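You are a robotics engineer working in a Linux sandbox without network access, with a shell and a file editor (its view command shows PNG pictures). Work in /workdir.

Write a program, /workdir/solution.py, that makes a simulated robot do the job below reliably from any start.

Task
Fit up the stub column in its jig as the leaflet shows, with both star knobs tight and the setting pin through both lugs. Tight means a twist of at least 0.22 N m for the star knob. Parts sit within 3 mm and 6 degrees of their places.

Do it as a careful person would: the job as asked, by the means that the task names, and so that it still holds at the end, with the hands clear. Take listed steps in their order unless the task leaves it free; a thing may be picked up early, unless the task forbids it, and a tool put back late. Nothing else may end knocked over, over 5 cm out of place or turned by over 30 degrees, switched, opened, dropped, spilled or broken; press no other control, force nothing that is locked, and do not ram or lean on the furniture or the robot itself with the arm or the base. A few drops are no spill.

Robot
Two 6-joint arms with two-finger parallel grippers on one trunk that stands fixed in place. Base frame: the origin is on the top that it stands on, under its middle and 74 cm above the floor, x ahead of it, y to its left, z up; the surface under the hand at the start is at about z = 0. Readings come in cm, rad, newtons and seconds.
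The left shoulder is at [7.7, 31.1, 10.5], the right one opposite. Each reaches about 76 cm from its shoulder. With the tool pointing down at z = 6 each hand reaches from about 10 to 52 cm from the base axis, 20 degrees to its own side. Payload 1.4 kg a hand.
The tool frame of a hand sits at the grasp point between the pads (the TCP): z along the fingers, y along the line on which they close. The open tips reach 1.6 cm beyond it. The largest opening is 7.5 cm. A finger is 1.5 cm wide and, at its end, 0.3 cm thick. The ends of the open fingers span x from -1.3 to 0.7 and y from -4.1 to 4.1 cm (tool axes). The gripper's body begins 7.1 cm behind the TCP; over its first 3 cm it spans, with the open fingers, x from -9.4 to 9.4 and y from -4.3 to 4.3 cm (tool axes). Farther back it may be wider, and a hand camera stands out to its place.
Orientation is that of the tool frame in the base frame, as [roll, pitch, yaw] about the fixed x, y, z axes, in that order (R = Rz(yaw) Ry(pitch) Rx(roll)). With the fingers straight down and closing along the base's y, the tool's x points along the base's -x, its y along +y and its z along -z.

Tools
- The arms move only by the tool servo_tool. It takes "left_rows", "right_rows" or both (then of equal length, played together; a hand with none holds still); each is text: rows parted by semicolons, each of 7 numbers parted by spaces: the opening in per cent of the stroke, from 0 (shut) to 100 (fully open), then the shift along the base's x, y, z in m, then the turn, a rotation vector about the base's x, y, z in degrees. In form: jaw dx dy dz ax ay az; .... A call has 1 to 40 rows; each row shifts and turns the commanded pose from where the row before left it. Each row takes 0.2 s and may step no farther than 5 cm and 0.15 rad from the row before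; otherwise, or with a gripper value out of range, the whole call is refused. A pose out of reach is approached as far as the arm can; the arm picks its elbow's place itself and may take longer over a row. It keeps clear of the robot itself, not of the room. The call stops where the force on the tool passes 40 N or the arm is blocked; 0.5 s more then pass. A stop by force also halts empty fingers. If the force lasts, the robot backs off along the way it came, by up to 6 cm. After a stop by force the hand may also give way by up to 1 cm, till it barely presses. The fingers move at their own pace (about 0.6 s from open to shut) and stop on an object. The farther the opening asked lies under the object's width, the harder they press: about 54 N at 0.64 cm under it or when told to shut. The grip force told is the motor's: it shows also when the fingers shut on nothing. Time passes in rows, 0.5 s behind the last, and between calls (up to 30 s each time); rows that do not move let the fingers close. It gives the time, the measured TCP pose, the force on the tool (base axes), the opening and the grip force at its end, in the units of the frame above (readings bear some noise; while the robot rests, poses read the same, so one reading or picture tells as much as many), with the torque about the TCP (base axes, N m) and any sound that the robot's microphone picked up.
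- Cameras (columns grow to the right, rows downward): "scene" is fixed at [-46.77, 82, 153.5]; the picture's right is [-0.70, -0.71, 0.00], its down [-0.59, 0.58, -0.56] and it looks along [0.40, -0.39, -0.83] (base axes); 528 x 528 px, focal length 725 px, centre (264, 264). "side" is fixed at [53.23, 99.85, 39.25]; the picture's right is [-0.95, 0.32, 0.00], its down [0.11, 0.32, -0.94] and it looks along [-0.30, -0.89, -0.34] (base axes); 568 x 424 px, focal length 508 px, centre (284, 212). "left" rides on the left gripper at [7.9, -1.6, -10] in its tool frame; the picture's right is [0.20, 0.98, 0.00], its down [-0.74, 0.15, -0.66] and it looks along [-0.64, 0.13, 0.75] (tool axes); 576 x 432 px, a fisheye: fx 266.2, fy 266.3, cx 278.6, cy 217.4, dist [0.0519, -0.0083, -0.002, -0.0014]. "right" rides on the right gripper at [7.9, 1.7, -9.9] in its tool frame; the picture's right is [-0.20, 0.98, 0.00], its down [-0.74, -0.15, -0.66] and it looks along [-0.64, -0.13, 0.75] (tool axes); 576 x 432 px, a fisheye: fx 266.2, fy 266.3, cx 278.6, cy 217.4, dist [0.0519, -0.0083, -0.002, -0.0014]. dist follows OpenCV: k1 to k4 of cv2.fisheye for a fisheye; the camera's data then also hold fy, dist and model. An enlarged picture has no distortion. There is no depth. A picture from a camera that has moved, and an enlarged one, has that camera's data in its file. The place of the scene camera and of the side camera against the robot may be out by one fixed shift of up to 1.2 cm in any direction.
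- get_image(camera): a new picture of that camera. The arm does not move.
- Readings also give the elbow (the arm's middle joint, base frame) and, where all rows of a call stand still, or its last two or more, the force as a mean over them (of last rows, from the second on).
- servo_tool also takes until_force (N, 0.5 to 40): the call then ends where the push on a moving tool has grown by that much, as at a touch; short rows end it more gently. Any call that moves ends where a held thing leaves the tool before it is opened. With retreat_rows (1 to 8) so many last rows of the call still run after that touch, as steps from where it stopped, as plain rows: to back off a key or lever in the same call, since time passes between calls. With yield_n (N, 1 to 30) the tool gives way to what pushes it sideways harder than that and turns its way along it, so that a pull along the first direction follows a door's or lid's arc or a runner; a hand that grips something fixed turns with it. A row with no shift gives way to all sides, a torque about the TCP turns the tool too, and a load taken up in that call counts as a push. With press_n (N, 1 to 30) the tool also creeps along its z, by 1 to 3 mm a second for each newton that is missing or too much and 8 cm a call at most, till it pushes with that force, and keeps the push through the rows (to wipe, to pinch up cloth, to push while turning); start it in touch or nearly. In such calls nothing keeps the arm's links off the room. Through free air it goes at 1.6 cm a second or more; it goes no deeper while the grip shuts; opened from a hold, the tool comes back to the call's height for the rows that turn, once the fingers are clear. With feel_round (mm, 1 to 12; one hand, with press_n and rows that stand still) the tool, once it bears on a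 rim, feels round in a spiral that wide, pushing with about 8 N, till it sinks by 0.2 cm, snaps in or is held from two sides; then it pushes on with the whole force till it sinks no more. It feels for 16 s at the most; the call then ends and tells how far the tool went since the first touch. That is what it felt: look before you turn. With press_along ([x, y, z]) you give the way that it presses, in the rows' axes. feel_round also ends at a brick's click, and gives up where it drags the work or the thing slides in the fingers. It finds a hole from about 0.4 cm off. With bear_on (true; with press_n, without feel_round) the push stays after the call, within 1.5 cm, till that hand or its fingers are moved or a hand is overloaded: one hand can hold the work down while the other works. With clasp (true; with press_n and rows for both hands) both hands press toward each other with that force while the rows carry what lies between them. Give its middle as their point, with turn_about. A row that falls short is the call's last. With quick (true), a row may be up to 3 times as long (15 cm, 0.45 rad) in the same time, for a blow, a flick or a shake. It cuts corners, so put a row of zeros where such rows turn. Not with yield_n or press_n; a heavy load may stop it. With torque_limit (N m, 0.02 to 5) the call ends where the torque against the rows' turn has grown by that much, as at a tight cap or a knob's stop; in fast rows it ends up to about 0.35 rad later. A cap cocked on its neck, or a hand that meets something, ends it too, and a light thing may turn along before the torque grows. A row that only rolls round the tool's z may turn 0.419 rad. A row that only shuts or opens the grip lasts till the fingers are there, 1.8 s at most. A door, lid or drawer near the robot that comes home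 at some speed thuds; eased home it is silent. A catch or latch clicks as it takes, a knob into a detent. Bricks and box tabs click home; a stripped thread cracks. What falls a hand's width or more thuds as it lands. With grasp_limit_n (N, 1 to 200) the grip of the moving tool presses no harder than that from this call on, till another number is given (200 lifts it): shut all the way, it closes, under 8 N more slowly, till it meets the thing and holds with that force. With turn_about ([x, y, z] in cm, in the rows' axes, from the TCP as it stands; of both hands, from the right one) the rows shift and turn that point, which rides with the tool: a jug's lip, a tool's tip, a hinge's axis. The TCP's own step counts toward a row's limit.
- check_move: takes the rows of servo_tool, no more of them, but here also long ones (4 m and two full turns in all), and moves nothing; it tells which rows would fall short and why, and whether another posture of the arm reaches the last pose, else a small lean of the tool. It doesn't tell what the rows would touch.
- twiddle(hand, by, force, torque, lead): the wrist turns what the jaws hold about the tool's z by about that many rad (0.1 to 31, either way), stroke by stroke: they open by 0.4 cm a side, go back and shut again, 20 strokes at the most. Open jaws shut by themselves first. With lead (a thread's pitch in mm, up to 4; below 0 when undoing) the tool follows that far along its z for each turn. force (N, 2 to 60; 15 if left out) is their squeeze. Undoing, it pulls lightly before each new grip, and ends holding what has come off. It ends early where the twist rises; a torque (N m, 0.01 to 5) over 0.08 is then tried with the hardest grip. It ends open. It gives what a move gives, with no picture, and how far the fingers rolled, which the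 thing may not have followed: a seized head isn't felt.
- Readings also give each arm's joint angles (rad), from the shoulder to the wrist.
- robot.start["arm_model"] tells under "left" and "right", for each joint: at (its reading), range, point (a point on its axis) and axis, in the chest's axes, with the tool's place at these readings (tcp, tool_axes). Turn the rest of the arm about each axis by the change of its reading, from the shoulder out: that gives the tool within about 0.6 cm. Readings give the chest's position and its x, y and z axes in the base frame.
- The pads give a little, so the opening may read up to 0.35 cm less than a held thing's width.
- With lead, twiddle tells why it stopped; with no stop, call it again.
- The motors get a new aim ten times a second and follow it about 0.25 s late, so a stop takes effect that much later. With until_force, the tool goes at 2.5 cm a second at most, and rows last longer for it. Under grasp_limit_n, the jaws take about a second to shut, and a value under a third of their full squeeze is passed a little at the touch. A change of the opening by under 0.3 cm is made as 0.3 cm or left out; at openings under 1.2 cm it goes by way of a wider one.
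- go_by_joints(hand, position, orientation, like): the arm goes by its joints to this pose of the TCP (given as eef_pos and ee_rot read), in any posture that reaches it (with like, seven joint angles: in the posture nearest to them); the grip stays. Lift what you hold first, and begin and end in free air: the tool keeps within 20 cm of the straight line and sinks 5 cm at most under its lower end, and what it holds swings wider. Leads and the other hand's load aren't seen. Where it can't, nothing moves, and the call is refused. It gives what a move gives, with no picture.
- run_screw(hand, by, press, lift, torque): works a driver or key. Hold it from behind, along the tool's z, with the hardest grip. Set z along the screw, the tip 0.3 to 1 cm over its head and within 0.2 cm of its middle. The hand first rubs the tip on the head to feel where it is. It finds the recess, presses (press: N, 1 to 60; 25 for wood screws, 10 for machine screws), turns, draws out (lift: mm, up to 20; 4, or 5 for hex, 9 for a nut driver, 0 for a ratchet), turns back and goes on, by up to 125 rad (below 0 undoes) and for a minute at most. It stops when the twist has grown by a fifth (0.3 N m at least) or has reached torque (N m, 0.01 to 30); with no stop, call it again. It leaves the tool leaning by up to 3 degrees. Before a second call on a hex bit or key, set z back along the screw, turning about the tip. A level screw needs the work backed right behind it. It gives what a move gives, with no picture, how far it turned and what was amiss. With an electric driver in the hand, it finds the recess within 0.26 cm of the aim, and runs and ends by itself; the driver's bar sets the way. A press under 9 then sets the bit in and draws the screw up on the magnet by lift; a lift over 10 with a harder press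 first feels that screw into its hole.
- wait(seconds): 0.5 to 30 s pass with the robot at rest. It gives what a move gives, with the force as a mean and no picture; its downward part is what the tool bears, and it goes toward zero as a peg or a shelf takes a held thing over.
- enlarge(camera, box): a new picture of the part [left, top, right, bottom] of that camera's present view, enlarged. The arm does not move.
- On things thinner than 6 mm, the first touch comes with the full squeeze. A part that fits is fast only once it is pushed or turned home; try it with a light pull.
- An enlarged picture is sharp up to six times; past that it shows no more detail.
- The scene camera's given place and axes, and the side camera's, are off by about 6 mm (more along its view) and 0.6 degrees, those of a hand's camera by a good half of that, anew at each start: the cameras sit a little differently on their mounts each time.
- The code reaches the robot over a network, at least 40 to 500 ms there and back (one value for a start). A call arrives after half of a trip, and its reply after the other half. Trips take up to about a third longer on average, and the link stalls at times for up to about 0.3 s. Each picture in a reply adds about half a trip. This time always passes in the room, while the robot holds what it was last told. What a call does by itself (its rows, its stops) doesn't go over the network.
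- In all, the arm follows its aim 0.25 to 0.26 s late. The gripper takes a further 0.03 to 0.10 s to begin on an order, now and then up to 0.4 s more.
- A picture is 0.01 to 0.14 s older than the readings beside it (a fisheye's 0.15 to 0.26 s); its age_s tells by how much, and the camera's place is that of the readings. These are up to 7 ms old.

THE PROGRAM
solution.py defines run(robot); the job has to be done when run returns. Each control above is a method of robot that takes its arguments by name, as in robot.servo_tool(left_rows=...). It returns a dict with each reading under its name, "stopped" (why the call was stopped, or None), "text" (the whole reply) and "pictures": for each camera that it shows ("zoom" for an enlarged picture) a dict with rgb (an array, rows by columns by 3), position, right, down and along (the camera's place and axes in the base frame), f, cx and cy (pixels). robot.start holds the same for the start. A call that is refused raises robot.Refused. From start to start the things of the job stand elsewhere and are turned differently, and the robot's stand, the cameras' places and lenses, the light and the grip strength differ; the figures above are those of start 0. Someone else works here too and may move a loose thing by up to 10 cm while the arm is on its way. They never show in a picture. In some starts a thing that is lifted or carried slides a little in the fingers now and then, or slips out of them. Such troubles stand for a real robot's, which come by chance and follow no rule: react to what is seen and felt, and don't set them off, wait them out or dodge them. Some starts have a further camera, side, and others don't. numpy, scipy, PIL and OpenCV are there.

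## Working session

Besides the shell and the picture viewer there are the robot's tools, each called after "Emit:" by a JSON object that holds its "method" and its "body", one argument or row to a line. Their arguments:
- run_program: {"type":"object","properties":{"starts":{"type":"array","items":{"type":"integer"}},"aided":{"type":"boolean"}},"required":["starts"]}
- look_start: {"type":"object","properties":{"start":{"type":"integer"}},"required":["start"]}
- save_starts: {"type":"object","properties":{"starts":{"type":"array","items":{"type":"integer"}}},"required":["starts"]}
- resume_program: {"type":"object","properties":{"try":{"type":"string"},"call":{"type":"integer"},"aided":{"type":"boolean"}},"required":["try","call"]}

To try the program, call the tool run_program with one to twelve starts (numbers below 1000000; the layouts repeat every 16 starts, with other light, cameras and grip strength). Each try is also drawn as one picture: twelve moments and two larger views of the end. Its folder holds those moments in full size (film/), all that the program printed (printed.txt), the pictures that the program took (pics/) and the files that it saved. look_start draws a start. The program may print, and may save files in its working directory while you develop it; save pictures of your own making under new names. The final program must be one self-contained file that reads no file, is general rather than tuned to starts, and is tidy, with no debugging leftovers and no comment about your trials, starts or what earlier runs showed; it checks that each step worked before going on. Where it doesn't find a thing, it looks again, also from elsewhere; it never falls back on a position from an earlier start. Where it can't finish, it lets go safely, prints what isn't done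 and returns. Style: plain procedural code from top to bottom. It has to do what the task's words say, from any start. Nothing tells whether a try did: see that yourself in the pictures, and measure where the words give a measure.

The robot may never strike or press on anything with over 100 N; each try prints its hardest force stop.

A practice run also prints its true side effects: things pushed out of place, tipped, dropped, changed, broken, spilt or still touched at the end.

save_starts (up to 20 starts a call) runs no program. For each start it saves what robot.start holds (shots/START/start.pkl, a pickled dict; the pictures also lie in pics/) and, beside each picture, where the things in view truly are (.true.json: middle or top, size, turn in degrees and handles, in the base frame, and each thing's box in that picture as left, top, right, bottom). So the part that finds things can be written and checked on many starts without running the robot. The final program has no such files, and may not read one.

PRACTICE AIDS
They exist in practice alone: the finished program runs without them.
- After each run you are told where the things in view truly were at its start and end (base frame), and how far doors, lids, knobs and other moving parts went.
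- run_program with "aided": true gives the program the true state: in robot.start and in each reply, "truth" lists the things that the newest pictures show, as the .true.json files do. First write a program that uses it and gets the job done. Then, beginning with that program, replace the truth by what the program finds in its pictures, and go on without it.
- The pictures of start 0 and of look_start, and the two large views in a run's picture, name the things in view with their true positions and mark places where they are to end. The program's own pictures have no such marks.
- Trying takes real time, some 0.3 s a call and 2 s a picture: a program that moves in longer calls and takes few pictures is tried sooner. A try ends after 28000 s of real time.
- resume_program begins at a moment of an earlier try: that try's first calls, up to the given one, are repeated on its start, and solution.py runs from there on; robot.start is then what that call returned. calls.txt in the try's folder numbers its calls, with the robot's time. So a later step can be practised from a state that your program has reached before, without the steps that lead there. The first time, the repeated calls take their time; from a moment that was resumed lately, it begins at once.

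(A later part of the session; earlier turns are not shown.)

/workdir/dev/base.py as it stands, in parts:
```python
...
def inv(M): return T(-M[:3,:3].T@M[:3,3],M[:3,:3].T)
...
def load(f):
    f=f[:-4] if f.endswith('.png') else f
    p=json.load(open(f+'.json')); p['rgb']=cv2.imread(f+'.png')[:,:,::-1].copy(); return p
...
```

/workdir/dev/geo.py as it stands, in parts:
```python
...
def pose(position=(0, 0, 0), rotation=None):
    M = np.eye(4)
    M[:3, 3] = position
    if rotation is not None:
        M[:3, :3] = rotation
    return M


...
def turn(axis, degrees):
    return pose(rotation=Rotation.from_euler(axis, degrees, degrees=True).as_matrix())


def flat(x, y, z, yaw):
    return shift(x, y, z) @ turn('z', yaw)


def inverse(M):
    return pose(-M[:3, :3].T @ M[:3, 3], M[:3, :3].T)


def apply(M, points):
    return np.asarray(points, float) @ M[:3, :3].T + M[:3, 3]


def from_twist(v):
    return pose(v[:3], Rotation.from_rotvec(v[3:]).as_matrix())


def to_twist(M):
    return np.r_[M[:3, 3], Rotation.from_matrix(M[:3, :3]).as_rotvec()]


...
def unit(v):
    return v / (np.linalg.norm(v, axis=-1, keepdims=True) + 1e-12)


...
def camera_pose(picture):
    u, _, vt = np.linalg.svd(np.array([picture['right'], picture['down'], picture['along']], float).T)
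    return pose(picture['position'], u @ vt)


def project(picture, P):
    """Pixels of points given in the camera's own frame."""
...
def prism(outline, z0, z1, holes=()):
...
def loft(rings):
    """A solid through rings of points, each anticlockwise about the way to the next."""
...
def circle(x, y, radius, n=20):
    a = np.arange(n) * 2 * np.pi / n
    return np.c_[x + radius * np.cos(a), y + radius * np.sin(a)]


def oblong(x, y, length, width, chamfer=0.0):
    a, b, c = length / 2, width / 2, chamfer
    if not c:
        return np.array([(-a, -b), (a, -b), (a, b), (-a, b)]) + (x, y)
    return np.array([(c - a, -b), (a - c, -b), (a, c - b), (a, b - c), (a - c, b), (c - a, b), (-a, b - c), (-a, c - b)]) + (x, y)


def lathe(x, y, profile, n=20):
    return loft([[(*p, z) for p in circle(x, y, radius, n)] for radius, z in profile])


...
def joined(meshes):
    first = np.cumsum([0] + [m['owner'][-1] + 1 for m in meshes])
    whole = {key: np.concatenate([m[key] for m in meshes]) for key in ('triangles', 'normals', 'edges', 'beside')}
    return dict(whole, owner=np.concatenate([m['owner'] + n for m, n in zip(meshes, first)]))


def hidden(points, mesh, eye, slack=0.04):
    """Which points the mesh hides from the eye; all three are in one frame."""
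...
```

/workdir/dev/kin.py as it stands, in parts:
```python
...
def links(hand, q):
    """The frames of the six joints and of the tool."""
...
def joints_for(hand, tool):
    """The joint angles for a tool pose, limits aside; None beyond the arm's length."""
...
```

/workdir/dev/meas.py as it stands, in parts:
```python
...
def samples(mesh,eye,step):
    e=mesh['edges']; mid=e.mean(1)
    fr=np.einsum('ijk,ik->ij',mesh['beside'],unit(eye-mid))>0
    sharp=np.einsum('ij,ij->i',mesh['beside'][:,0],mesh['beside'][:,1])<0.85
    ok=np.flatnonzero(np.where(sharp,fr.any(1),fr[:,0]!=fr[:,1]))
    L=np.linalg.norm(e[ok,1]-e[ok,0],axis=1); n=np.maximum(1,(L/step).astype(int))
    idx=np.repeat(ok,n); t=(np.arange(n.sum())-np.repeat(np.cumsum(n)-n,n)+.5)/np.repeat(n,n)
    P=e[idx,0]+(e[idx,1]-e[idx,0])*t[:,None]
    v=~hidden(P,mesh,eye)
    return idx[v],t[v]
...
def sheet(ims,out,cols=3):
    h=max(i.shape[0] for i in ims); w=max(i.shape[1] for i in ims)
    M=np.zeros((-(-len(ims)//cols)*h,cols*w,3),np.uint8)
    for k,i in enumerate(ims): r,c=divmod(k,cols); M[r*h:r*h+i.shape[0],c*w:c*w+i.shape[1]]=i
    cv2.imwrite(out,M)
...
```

```bash
cd /workdir/dev; cat > track.py <<'E'
from kin import *

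# ---------------------------------------------------------------- fitting edges of known shapes to pictures
# A scene maps names to nodes. A node stands at a pose in its parent's frame and may be moved by the fit;
# its doubt is a 6 x 6 root of the covariance of that pose.

def doubt(x=0.0, y=0.0, z=0.0, roll=0.0, pitch=0.0, yaw=0.0):
    return np.diag([x, y, z, *np.radians([roll, pitch, yaw])])


def node(parent, at, mesh=None, root=None, traced=True):
    return {'parent': parent, 'at': at, 'mesh': mesh, 'root': root, 'traced': traced, 'u': np.zeros(6)}


def lineage(scene, name):
    return [] if name is None else [name] + lineage(scene, scene[name]['parent'])


def local(n):
    return n['at'] if n['root'] is None else n['at'] @ from_twist(n['root'] @ n['u'])


def placed(scene, name):
    return np.eye(4) if name is None else placed(scene, scene[name]['parent']) @ local(scene[name])


def gradients(picture, blur):
    """Colour gradients of the picture, in units of what counts as a clear edge."""
    store = picture.setdefault('gradients', {})
    if blur not in store:
        image = cv2.GaussianBlur(16 * np.sqrt(picture['rgb'].astype(np.float32) + 6), (0, 0), blur)
        gx, gy = cv2.Sobel(image, -1, 1, 0), cv2.Sobel(image, -1, 0, 1)
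        grain = np.median(np.linalg.norm(gx[::5, ::5], axis=2))
        clear = max(3.5 * grain, 36 / (blur + 0.5))
        store[blur] = gx / clear, gy / clear
    return store[blur]


def in_picture(picture, pixels, border=3):
    height, width = picture['rgb'].shape[:2]
    inside = ((pixels > border) & (pixels < (width - border, height - border))).all(-1)
    if 'dist' in picture:
        inside &= np.linalg.norm(pixels - (picture['cx'], picture['cy']), axis=-1) < 1.03 * picture['f']
    return inside


def edge_points(picture, mesh, M, spacing):
    """Points along the mesh's edges that face the camera, with their ways, in the mesh's frame."""
    edges, beside = mesh['edges'], mesh['beside']
    facing = np.einsum('ijk,ik->ij', beside, inverse(M)[:3, 3] - edges.mean(1)) > 0
    sharp = np.einsum('ij,ij->i', beside[:, 0], beside[:, 1]) < 0.8
    edges = edges[np.where(sharp, facing.any(1), facing[:, 0] != facing[:, 1])]
    ends = unit(apply(M, edges))
    length = picture['f'] * np.linalg.norm(ends[:, 1] - ends[:, 0], axis=1) / spacing
    marks = np.arange(0.5, length.sum())
    which = np.searchsorted(np.cumsum(length), marks)
    part = (np.cumsum(length)[which] - marks) / length[which]
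    way = edges[which, 1] - edges[which, 0]
    points = edges[which, 0] + way * part[:, None]
    seen = apply(M, points)
    keep = (seen[:, 2] > 1) & in_picture(picture, project(picture, seen))
    return points[keep], unit(way[keep])


def outline(scene, picture, camera, spacing):
    """The edge points that the camera should see: owner, place in the owner's frame, pixel and normal."""
    to_camera = inverse(placed(scene, camera))
    frames = {name: to_camera @ placed(scene, name) for name, n in scene.items() if n['mesh'] is not None}
    owner, own, points, ways = [], [], [], []
    for name, M in frames.items():
        if scene[name]['traced']:
            P, way = edge_points(picture, scene[name]['mesh'], M, spacing)
            owner += [name] * len(P)
            own.append(P)
            points.append(apply(M, P))
            ways.append(way @ M[:3, :3].T)
    owner, own, points, ways = np.array(owner, str), np.vstack(own), np.vstack(points), np.vstack(ways)
    keep = np.ones(len(points), bool)
    for name, M in frames.items():
        back = inverse(M)
        keep[keep] = ~hidden(apply(back, points[keep]), scene[name]['mesh'], back[:3, 3])
    pixels = project(picture, points[keep])
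    along = unit(project(picture, points[keep] + 0.01 * ways[keep]) - pixels)
    return {'owner': owner[keep], 'own': own[keep], 'points': points[keep], 'pixels': pixels,
            'normals': np.c_[-along[:, 1], along[:, 0]]}


def edges_near(picture, pixels, normals, radius):
    """Offsets along each normal, and strengths, of the best few edges that run the right way."""
    gx, gy = gradients(picture, 0.8 if radius < 8 else 1.4)
    steps = np.arange(-radius - 1, radius + 2)
    along = np.c_[normals[:, 1], -normals[:, 0]]
    across_sum = along_sum = 0
    for aside in (-1.5, 0, 1.5):
        at = (pixels[:, None] + normals[:, None] * steps[:, None] + along[:, None] * aside - 0.5).astype(np.float32)
        x, y = (cv2.remap(g, at[..., 0], at[..., 1], cv2.INTER_LINEAR) for g in (gx, gy))
        across_sum = across_sum + x * normals[:, :1, None] + y * normals[:, 1:, None]
        along_sum = along_sum + x * along[:, :1, None] + y * along[:, 1:, None]
    g = np.linalg.norm(across_sum, axis=2) / 3
    clean = g - np.linalg.norm(along_sum, axis=2) / 2
    before, here, after = g[:, :-2], g[:, 1:-1], g[:, 2:]
    strength = np.where((here >= after) & (here > before) & (clean[:, 1:-1] > 0.25), clean[:, 1:-1], 0)
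    offsets = steps[1:-1] + 0.5 * (before - after) / np.minimum(before - 2 * here + after, -1e-6)
    best = np.argsort(-strength, axis=1)[:, :4]
    strength = np.take_along_axis(strength, best, 1)
    return np.take_along_axis(offsets, best, 1).clip(-99, 99), strength / np.sqrt(1 + strength ** 2)


def fit(scene, views, radii, spacing=5):
    """Moves the doubtful nodes onto the edges in the views, each a picture and its camera's node."""
    free = [name for name, n in scene.items() if n['root'] is not None]
    for radius in radii:
        found = []
        for picture, camera in views:
            seen = outline(scene, picture, camera, spacing)
            if len(seen['own']):
                found.append((picture, camera, seen, *edges_near(picture, seen['pixels'], seen['normals'], radius)))
        for width in radius * np.array([0.6, 0.45, 0.33, 0.25]):
            H = np.eye(6 * len(free))
            b = -np.concatenate([scene[name]['u'] for name in free])
            poses = {name: placed(scene, name) for name in scene}
            support = {}
            for picture, camera, seen, offsets, strengths in found:
                to_camera = inverse(poses[camera])
                for name in np.unique(seen['owner']):
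                    rows = seen['owner'] == name
                    P, normals = apply(to_camera @ poses[name], seen['own'][rows]), seen['normals'][rows]
                    pixels = project(picture, P)
                    slope = np.stack([((project(picture, P + step) - pixels) * normals).sum(1) for step in 1e-3 * np.eye(3)], 1) * 1e3
                    misses = offsets[rows] - ((pixels - seen['pixels'][rows]) * normals).sum(1)[:, None]
                    likely = strengths[rows] * np.exp(-0.5 * (misses / width) ** 2)
                    pick = np.arange(len(P)), likely.argmax(1)
                    weight = likely[pick] / (likely[pick] + 0.25) / max(width, 1.0) ** 2
                    carriers, eyes = lineage(scene, name), lineage(scene, camera)
                    J = np.zeros((len(P), len(b)))
                    for k, other in enumerate(free):
                        sign = (other in carriers) - (other in eyes)
                        if sign:
                            M = to_camera @ poses[other]
                            pull = slope @ M[:3, :3]
                            J[:, 6 * k:6 * k + 6] = sign * np.c_[pull, np.cross(apply(inverse(M), P), pull)] @ scene[other]['root']
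                    H += J.T @ (J * weight[:, None])
                    b += J.T @ (misses[pick] * weight)
                    support[name] = support.get(name, 0) + np.array([(strengths[rows] * np.exp(-0.5 * misses ** 2)).max(1).sum(), len(P)])
            for name, step in zip(free, np.linalg.solve(H, b).reshape(-1, 6)):
                scene[name]['u'] = scene[name]['u'] + step
    covariance = np.linalg.inv(H)
    for k, name in enumerate(free):
        root = scene[name]['root']
        scene[name]['covariance'] = root @ covariance[6 * k:6 * k + 6, 6 * k:6 * k + 6] @ root.T
    for name, n in scene.items():
        n['matched'], n['expected'] = support.get(name, (0.0, 0.0))


def edge_maps(picture, blur):
    """For each of eight directions, how near each pixel is to an edge across that direction."""
    store = picture.setdefault('maps', {})
    if not store:
        gx, gy = gradients(picture, 0.8)
        xx, xy, yy = (gx * gx).sum(2), (gx * gy).sum(2), (gy * gy).sum(2)
        store[0] = []
        for angle in np.arange(8) * np.pi / 8:
            c, s = np.float32(np.cos(angle)), np.float32(np.sin(angle))
            across = np.maximum(c * c * xx + 2 * c * s * xy + s * s * yy, 0)
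            strength = np.maximum(np.sqrt(across) - 1.5 * np.sqrt(np.maximum(xx + yy - across, 0)) - 0.2, 0)
            store[0].append(strength / (1 + strength))
    if blur not in store:
        reach = np.ones((2 * int(blur / 2) + 1,) * 2, np.uint8)
        store[blur] = np.array([cv2.GaussianBlur(cv2.dilate(m, reach), (0, 0), blur) for m in store[0]])
        store[blur][:, [0, -1]] = store[blur][:, :, [0, -1]] = 0
    return store[blur]


def search(scene, name, picture, camera, blurs=(6, 4, 2.5, 1.5, 1), count=1500):
    """Tries many poses of one node within its doubt and moves it to the one that meets most edges."""
    n = scene[name]
    seen = outline(scene, picture, camera, 4)
    is_eye = name in lineage(scene, camera)
    rows = np.flatnonzero([(name in lineage(scene, owner)) != is_eye for owner in seen['owner']])
    if len(rows) < 8:
        return
    rows = rows[np.linspace(0, len(rows) - 1, min(len(rows), 260)).astype(int)]
    bins = np.round(np.arctan2(seen['normals'][rows, 1], seen['normals'][rows, 0]) / (np.pi / 8)).astype(int) % 8
    to_camera = inverse(placed(scene, camera))
    rest = to_camera @ placed(scene, n['parent']) @ n['at']
    now = to_camera @ placed(scene, name)
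    own = apply(inverse(rest if is_eye else now), seen['points'][rows])
    height, width = picture['rgb'].shape[:2]
    rng = np.random.default_rng(0)
    used = np.abs(n['root']).sum(0) > 0
    tries = np.vstack([n['u'], rng.normal(size=(2 * count, 6)) * used])
    for blur in np.repeat(blurs, 2):
        twists = tries @ n['root'].T
        R = Rotation.from_rotvec(twists[:, 3:]).as_matrix()
        if is_eye:
            P = apply(now, (own - twists[:, None, :3]) @ R)
        else:
            P = apply(rest, own @ R.transpose(0, 2, 1) + twists[:, None, :3])
        pixels = project(picture, P).astype(int)
        score = edge_maps(picture, blur)[bins, pixels[..., 1].clip(0, height - 1), pixels[..., 0].clip(0, width - 1)].mean(1)
        order = np.argsort(0.002 * (tries ** 2).sum(1) - score)
        best = tries[order[:max(count // 25, 12)]]
        first, second, third = (best[rng.integers(len(best), size=count)] for _ in range(3))
        tries = np.vstack([best, first + rng.uniform(0.1, 0.7, (count, 1)) * (second - third)])
    n['u'] = best[0]
E
cat > parts.py <<'E'
from track import *

# ---------------------------------------------------------------- the shapes of things

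UPRIGHT = turn('x', 90)
BOTH = (-1, 1)


def jig_mesh():
    solids = [prism(oblong(0, 0, 19, 30, 0.4), 0, 2, [circle(a * 7.8, y, 0.8, 14) for a in BOTH for y in range(-10, 11, 5)])]
    for a in BOTH:
        solids += [lathe(a * 4.8, -a * 4.8, [(0.65, 2), (0.65, 2.9), (0.3, 3.72)], 14),
                   lathe(a * 4.5, a * 9, [(0.5, 2), (0.5, 4.62)], 14),
                   prism(oblong(a * 4.5, a * 12.1, 3.55, 1.8), 2, 2.58)]
        for b in BOTH:
            solids += [prism(oblong(a * 4.5 + b * 1.565, a * 12.1, 0.4, 1.55), 2.58, 3.2),
                       prism(circle(a * 8.1, b * 13.6, 0.5, 14), 2, 2.03)]
    return joined(solids)


def sole_mesh():
    holes = [oblong(0, 0, 5.1, 5.1)] + [circle(a * 4.8, b * 4.8, 0.705, 16) for a in BOTH for b in BOTH]
    holes += [oblong(a * 4.5, 0, 2, 0.66) for a in BOTH] + [oblong(0, a * 4.5, 0.66, 2) for a in BOTH]
    return prism(oblong(0, 0, 13, 13, 0.2), 0, 0.6, holes)


def finger_mesh(side, opening, sections):
    rings = []
    for z, front, back, thickness in sections:
        near, far = sorted((side * opening / 2, side * (opening / 2 + thickness)))
        rings.append([(back, near, z), (front, near, z), (front, far, z), (back, far, z)])
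    return loft(rings)


FINGER = [(-6.2, 1.12, -9.4, 2.43), (-5.4, 1.0, -5.5, 2.05), (-1.25, 0.52, -2.9, 0.67), (1.6, 0.35, -0.75, 0.3)]
BODY = prism(oblong(-4.3, 0, 10.4, 9.4), -16, -6.3)
MOUNT = {'left': from_twist(np.array([7.875, -1.627, -9.916, -0.600, -0.488, 1.304])),
         'right': from_twist(np.array([7.927, 1.642, -9.860, -0.515, -0.633, 1.690]))}
E
cat > dbg.py <<'E'
from parts import *
from meas import sheet
np.set_printoptions(precision=3,suppress=True,linewidth=170)
def overlay(scene,pic,cam,sp=3):
    im=pic['rgb'][:,:,::-1].copy(); s=outline(scene,pic,cam,sp)
    cols=[(0,255,0),(0,255,255),(255,0,255),(255,255,0),(0,128,255)]; names=list(scene)
    for o,(u,v) in zip(s['owner'],s['pixels']): im[int(v),int(u)]=cols[names.index(o)%5]
    return im
E
cat > c_fit.py <<'E'
from dbg import *
import pickle,time
JP={8:(31.6,15),6:(30.4,4.2),7:(31.4,4.8),10:(33.6,5)}
JIG=jig_mesh(); SOLE=sole_mesh(); out={}; ims=[]
F=joined([finger_mesh(s,7.3,[(z,a+.3,b-.3,t+.4) for z,a,b,t in FINGER]) for s in BOTH]+[BODY])
for st in JP:
    J,truth,LOG=pickle.load(open(f'../runs/007_start{st}/log.pkl','rb')); out[st]=[]
    W=flat(*JP[st],0,0)
    for i,(h,tag,T,w,pic) in enumerate(LOG):
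        if pic is None or tag!='pic': continue
        t0=time.time()
        sc=dict(jig=node(None,W,JIG),hand=node(None,T,F,doubt(.7,.7,.7,3,3,3),False),cam=node('hand',inverse(T)@camera_pose(pic)))
        search(sc,'hand',pic,'cam'); fit(sc,[(pic,'cam')],(6,4,3,2))
        q=sc['jig']['matched']/sc['jig']['expected']
        out[st].append((h,T,camera_pose(pic),placed(sc,'cam'),q,sc['hand']['covariance'],LOG[i-1][1]))
        print(f'{q:.2f}',end=' ')
        if q<.45 and len(ims)<6: ims.append(overlay(sc,pic,'cam'))
        pic.pop('maps'); pic.pop('gradients')
    print(time.time()-t0)
pickle.dump(out,open('/tmp/cal.pkl','wb'))
if ims: sheet(ims,'/tmp/m1.png')
E
OMP_NUM_THREADS=1 python3 c_fit.py
```

```text
0.76 0.79 0.74 0.80 0.77 0.75 0.75 0.75 0.79 0.75 0.83 0.78 0.76 0.83 0.71 0.79 0.74 0.74 0.80 0.76 0.82 0.83 0.64 0.76 0.66 0.76 0.67 0.65 0.75 0.64 0.65 0.69 0.69 0.64 0.69 0.69 0.65 0.65 0.74 0.68 0.63 0.70 0.74 0.70 0.3902575969696045
0.76 0.63 0.75 0.74 0.67 0.78 0.77 0.69 0.70 0.56 0.69 0.72 0.67 0.79 0.72 0.74 0.77 0.68 0.67 0.74 0.78 0.79 0.73 0.70 0.72 0.69 0.62 0.71 0.64 0.69 0.69 0.71 0.74 0.68 0.68 0.62 0.78 0.67 0.64 0.73 0.68 0.62 0.67 0.68 0.36545538902282715
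0.74 0.70 0.64 0.76 0.71 0.69 0.70 0.70 0.78 0.71 0.73 0.70 0.70 0.73 0.69 0.79 0.73 0.77 0.74 0.67 0.69 0.71 0.78 0.80 0.76 0.81 0.78 0.71 0.79 0.76 0.78 0.83 0.75 0.83 0.75 0.73 0.71 0.75 0.84 0.75 0.70 0.80 0.77 0.73 0.33988237380981445
0.76 0.76 0.72 0.78 0.77 0.74 0.76 0.80 0.76 0.79 0.75 0.71 0.81 0.75 0.76 0.77 0.76 0.77 0.71 0.76 0.72 0.73 0.73 0.78 0.83 0.82 0.71 0.79 0.82 0.78 0.84 0.76 0.79 0.79 0.77 0.77 0.76 0.80 0.77 0.78 0.77 0.71 0.83 0.84 0.3336186408996582
```

```bash
cd /workdir/dev; cat > c_model.py <<'E'
from dbg import *
import pickle
from scipy.optimize import least_squares
D=pickle.load(open('/tmp/cal.pkl','rb'))
def torques(h,q):
    L=links(h,q); M=[(1,1.3,(0,0,13)),(2,1.2,(12,0,5)),(3,.45,(3,0,-3)),(4,.4,(0,0,-3)),(6,.75,(-4,0,-9))]
    ax=[2,1,1,1,0,2]; t=np.zeros(6)
    for j in range(6):
        for k,m,c in M:
            if k>=j: t[j]+=L[j][:3,ax[j]]@np.cross((apply(L[k],c)-L[j][:3,3])/100,(0,0,-9.81*m))
    return t
allr=[]
for mode in('off','grav','grav+dir','grav+sign'):
  print(mode)
  for st in D:
    for h in SIDE:
        d=[x for x in D[st] if x[0]==h]; Q=[joints_for(h,x[1]) for x in d]; TT=[torques(h,q) for q in Q]
        DIR=[np.zeros(6)]+[np.sign(b-a) for a,b in zip(Q,Q[1:])]
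        def model(x,i):
            dq=x[:6].copy()
            if 'grav' in mode: dq+=x[15:21]*TT[i]
            if 'dir' in mode: dq+=x[21:27]*DIR[i]
            if 'sign' in mode: dq+=x[21:27]*np.where(np.abs(TT[i])>1e-3,np.tanh(TT[i]/.03),DIR[i])
            return from_twist(np.r_[x[12:14],x[14]*.1,0,0,0])@links(h,Q[i]+dq)[-1]@MOUNT[h]@from_twist(x[6:12])
        def err(x):
            o=[]
            for i,v in enumerate(d):
                E=model(x,i); o.append(np.r_[v[3][:3,3]-E[:3,3],np.degrees(to_twist(v[3]@inverse(E))[3:])])
            return np.array(o)
        s=least_squares(lambda x:np.r_[(err(x)/[.1,.1,.1,.3,.3,.3]).ravel(),x[:6]/.1,x[6:9]/.3,x[9:12]/.007,x[12:15],x[15:]/.1],np.zeros(27))
        x=s.x; print(st,h[0],'rms',err(x).std(0).round(2),'off',np.degrees(x[:6]).round(1),'mnt',x[6:9].round(1),*(['k',np.degrees(x[16:21]).round(2)] if 'grav' in mode else []),*(['b',np.degrees(x[21:27]).round(2)] if '+' in mode else []))
E
python3 c_model.py
```

```text
off
8 l rms [0.04 0.04 0.07 0.14 0.06 0.13] off [-0.1 -0.6  1.1  0.3  0.5 -1.2] mnt [-0.4 -0.1 -0.4]
8 r rms [0.08 0.04 0.11 0.13 0.1  0.22] off [ 0.4  0.1  1.   3.6 -2.8  5.2] mnt [-0.1 -0.1 -0. ]
6 l rms [0.28 0.08 0.2  0.13 0.7  0.18] off [ 0.3 -0.4  0.6 -2.4 -0.6  0.2] mnt [ 0.3  0.6 -1.1]
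6 r rms [0.08 0.06 0.07 0.1  0.18 0.18] off [-0.2 -0.1  1.1  2.2  0.6  3.8] mnt [-0.2  0.4 -0. ]
7 l rms [0.06 0.06 0.08 0.18 0.09 0.17] off [-0.1 -0.1  0.6  1.7  1.2 -2.5] mnt [-0.2  0.3 -0.5]
7 r rms [0.06 0.05 0.09 0.17 0.12 0.18] off [ 0.6  0.2  0.8  1.7 -1.7  2.7] mnt [0.  0.3 0.1]
10 l rms [0.07 0.06 0.1  0.21 0.13 0.19] off [-0.3  0.  -0.  -1.4  1.5 -2.6] mnt [ 0.1 -0.1 -0.1]
10 r rms [0.08 0.06 0.08 0.11 0.1  0.16] off [-0.   0.2  0.4  0.7  0.1 -2.8] mnt [0.1 0.1 0.3]
grav
8 l rms [0.04 0.03 0.07 0.14 0.06 0.13] off [-0.2 -0.8  0.7  0.3  0.5 -1.2] mnt [-0.4 -0.1 -0.3] k [0.03 0.07 0.12 0.05 0.29]
8 r rms [0.08 0.04 0.11 0.13 0.1  0.22] off [ 0.4 -0.2  0.5  3.6 -2.8  5.2] mnt [-0.1 -0.1 -0. ] k [ 0.02  0.09 -0.03 -0.37 -0.61]
6 l rms [0.28 0.08 0.17 0.11 0.7  0.16] off [ 0.3 -0.8 -5.  -1.5 -0.7  0.2] mnt [ 0.3  0.5 -0.9] k [ 0.08  0.85 -0.68  1.59 -1.72]
6 r rms [0.08 0.06 0.06 0.09 0.17 0.18] off [-0.3 -0.8 -0.3  2.4  0.6  3.9] mnt [-0.2  0.3  0.1] k [0.07 0.21 0.13 0.37 0.3 ]
7 l rms [0.06 0.06 0.08 0.18 0.07 0.17] off [-0.1 -0.5 -0.4  1.8  1.2 -2.5] mnt [-0.2  0.2 -0.4] k [0.05 0.16 0.19 0.43 0.12]
7 r rms [0.06 0.04 0.09 0.17 0.11 0.18] off [ 0.6 -0.3  0.5  1.8 -1.6  2.7] mnt [0.1 0.2 0.1] k [ 0.05  0.05  0.14  0.28 -0.69]
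10 l rms [0.06 0.06 0.1  0.22 0.11 0.18] off [-0.3 -0.  -0.8 -1.3  1.5 -2.6] mnt [ 0.1 -0.1 -0.1] k [0.01 0.12 0.09 0.59 0.2 ]
10 r rms [0.08 0.05 0.08 0.12 0.09 0.15] off [-0.  -0.3 -0.7  0.9  0.1 -2.8] mnt [ 0.1 -0.   0.3] k [ 0.05  0.16  0.11  0.4  -0.67]
grav+dir
8 l rms [0.03 0.03 0.07 0.13 0.06 0.1 ] off [-0.1 -0.6  0.4  0.3  0.5 -1.2] mnt [-0.4 -0.1 -0.3] k [ 0.02  0.11  0.04 -0.07  0.57] b [-0.11 -0.02  0.   -0.01 -0.04 -0.04]
8 r rms [0.07 0.04 0.11 0.14 0.08 0.15] off [ 0.4  0.2  0.6  3.7 -2.8  5.2] mnt [-0.1 -0.1 -0.1] k [ 0.01  0.04  0.01  0.01 -0.06] b [-0.14 -0.    0.03  0.03 -0.06 -0.02]
6 l rms [0.29 0.08 0.16 0.18 0.62 0.16] off [ 0.3 -0.7 -3.8 -1.5 -0.8  0.1] mnt [ 0.3  0.5 -0.9] k [ 0.06  0.64 -0.54  2.51 -1.9 ] b [0.   0.15 0.16 0.07 0.26 0.02]
6 r rms [0.08 0.04 0.06 0.08 0.16 0.12] off [-0.3 -0.5 -0.9  2.5  0.7  3.9] mnt [-0.2  0.3  0.1] k [0.06 0.26 0.07 0.48 0.22] b [-0.12  0.02  0.03  0.05 -0.02  0.04]
7 l rms [0.05 0.04 0.08 0.19 0.07 0.13] off [-0.1 -0.3 -0.8  1.9  1.2 -2.5] mnt [-0.2  0.2 -0.4] k [0.05 0.19 0.13 0.47 0.63] b [-0.14 -0.03  0.03 -0.01 -0.02  0.02]
7 r rms [0.05 0.03 0.09 0.16 0.1  0.16] off [ 0.5 -0.1 -0.2  1.8 -1.6  2.7] mnt [0.  0.2 0.1] k [ 0.03  0.15  0.16  0.15 -0.66] b [-0.09  0.03 -0.02  0.02 -0.06  0.01]
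10 l rms [0.06 0.05 0.1  0.22 0.11 0.15] off [-0.3  0.2 -1.1 -1.2  1.5 -2.6] mnt [ 0.1 -0.1 -0. ] k [ 0.01  0.13 -0.    0.45  0.38] b [-0.13 -0.    0.03 -0.03 -0.04 -0.06]
10 r rms [0.05 0.03 0.08 0.12 0.08 0.14] off [-0.1 -0.1 -1.1  0.9  0.1 -2.8] mnt [ 0.1 -0.1  0.3] k [ 0.05  0.19  0.13  0.37 -0.6 ] b [-0.14 -0.    0.01  0.02 -0.04 -0.06]
grav+sign
8 l rms [0.03 0.03 0.07 0.14 0.05 0.11] off [-0.1 -0.3  0.2  0.2  0.5 -1.2] mnt [-0.4 -0.1 -0.3] k [0.02 0.1  0.09 0.22 0.7 ] b [-0.09 -0.31  0.23  0.15 -0.03 -0.02]
8 r rms [0.07 0.04 0.11 0.14 0.09 0.15] off [ 0.4  0.1  0.2  1.9 -2.8  5.2] mnt [-0.1 -0.1 -0.1] k [ 0.01  0.07 -0.04 -0.08  0.02] b [-0.14  0.08  0.22  1.86  0.06 -0.01]
6 l rms [0.29 0.07 0.17 0.11 0.69 0.14] off [ 0.2 -0.3 -3.  -0.7 -0.6  0.2] mnt [ 0.3  0.5 -0.9] k [ 0.07  0.99 -0.81  0.64 -1.38] b [-0.04 -0.29 -2.97 -0.74  0.17 -0.2 ]
6 r rms [0.08 0.03 0.06 0.09 0.17 0.12] off [-0.3 -0.3 -0.5  1.3  0.7  3.9] mnt [-0.2  0.3  0.1] k [0.07 0.29 0.03 0.37 0.45] b [-0.12 -0.27 -0.54  1.27  0.03 -0.03]
7 l rms [0.05 0.04 0.08 0.19 0.06 0.13] off [-0.1 -0.1 -0.5  0.9  1.2 -2.5] mnt [-0.2  0.2 -0.4] k [0.04 0.22 0.14 1.06 0.64] b [-0.14 -0.12 -0.51  0.92 -0.1   0.05]
7 r rms [0.05 0.03 0.09 0.17 0.1  0.16] off [ 0.5 -0.1  0.1  0.9 -1.6  2.7] mnt [0.1 0.2 0.1] k [ 0.05  0.09  0.11 -0.02 -0.65] b [-0.09 -0.12  0.07  0.92  0.07 -0.04]
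10 l rms [0.06 0.05 0.1  0.22 0.11 0.14] off [-0.4  0.1 -0.6 -0.6  1.4 -2.6] mnt [ 0.1 -0.1 -0. ] k [0.01 0.17 0.06 1.12 0.51] b [-0.12  0.07 -0.62 -0.64 -0.08 -0.03]
10 r rms [0.04 0.03 0.08 0.12 0.08 0.14] off [-0.1 -0.1 -0.5  0.5  0.1 -2.8] mnt [ 0.1 -0.1  0.3] k [ 0.05  0.19  0.09  0.27 -0.69] b [-0.13 -0.06 -0.55  0.49  0.07 -0.11]
```

```bash
cd /workdir; ls -la . dev runs
```

```text
.:
total 36
drwxr-xr-x  7 agent agent 4096 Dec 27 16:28 .
drwxr-xr-x 22 root  root  4096 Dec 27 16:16 ..
drwxr-xr-x  3 agent agent 4096 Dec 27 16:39 dev
drwxr-xr-x  2 agent agent 4096 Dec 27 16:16 pics
drwxr-xr-x 11 agent agent 4096 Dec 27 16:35 runs
drwxr-xr-x 18 agent agent 4096 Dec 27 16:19 shots
-rw-r--r--  1 agent agent 2209 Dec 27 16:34 solution.py
drwxr-xr-x  3 agent agent 4096 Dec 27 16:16 start0

dev:
total 88
drwxr-xr-x 3 agent agent  4096 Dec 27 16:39 .
drwxr-xr-x 7 agent agent  4096 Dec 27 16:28 ..
drwxr-xr-x 2 agent agent  4096 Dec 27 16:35 __pycache__
-rw-r--r-- 1 agent agent  2906 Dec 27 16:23 base.py
-rw-r--r-- 1 agent agent  1079 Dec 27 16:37 c_fit.py
-rw-r--r-- 1 agent agent  1667 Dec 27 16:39 c_model.py
-rw-r--r-- 1 agent agent   392 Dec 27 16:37 dbg.py
-rw-r--r-- 1 agent agent  6970 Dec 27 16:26 geo.py
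-rw-r--r-- 1 agent agent  2385 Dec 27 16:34 kin.py
-rw-r--r-- 1 agent agent   478 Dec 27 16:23 m.py
-rw-r--r-- 1 agent agent  3048 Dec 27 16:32 m_fing.py
-rw-r--r-- 1 agent agent  1785 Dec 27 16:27 m_hold.py
-rw-r--r-- 1 agent agent  1649 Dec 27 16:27 m_jig.py
-rw-r--r-- 1 agent agent   978 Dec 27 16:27 m_rest.py
-rw-r--r-- 1 agent agent  1232 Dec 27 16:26 m_sole.py
-rw-r--r-- 1 agent agent  5142 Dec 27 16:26 meas.py
-rw-r--r-- 1 agent agent  1689 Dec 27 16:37 parts.py
-rw-r--r-- 1 agent agent 10910 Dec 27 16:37 track.py

runs:
total 44
drwxr-xr-x 11 agent agent 4096 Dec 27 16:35 .
drwxr-xr-x  7 agent agent 4096 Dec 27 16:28 ..
drwxr-xr-x  4 agent agent 4096 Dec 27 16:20 002_start8
drwxr-xr-x  4 agent agent 4096 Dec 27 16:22 003_start8
drwxr-xr-x  4 agent agent 4096 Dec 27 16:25 004_start8
drwxr-xr-x  4 agent agent 4096 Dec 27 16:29 005_start8
drwxr-xr-x  3 agent agent 4096 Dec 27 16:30 006_start13
drwxr-xr-x  4 agent agent 4096 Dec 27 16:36 007_start10
drwxr-xr-x  4 agent agent 4096 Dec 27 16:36 007_start6
drwxr-xr-x  4 agent agent 4096 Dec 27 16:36 007_start7
drwxr-xr-x  4 agent agent 4096 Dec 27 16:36 007_start8
```

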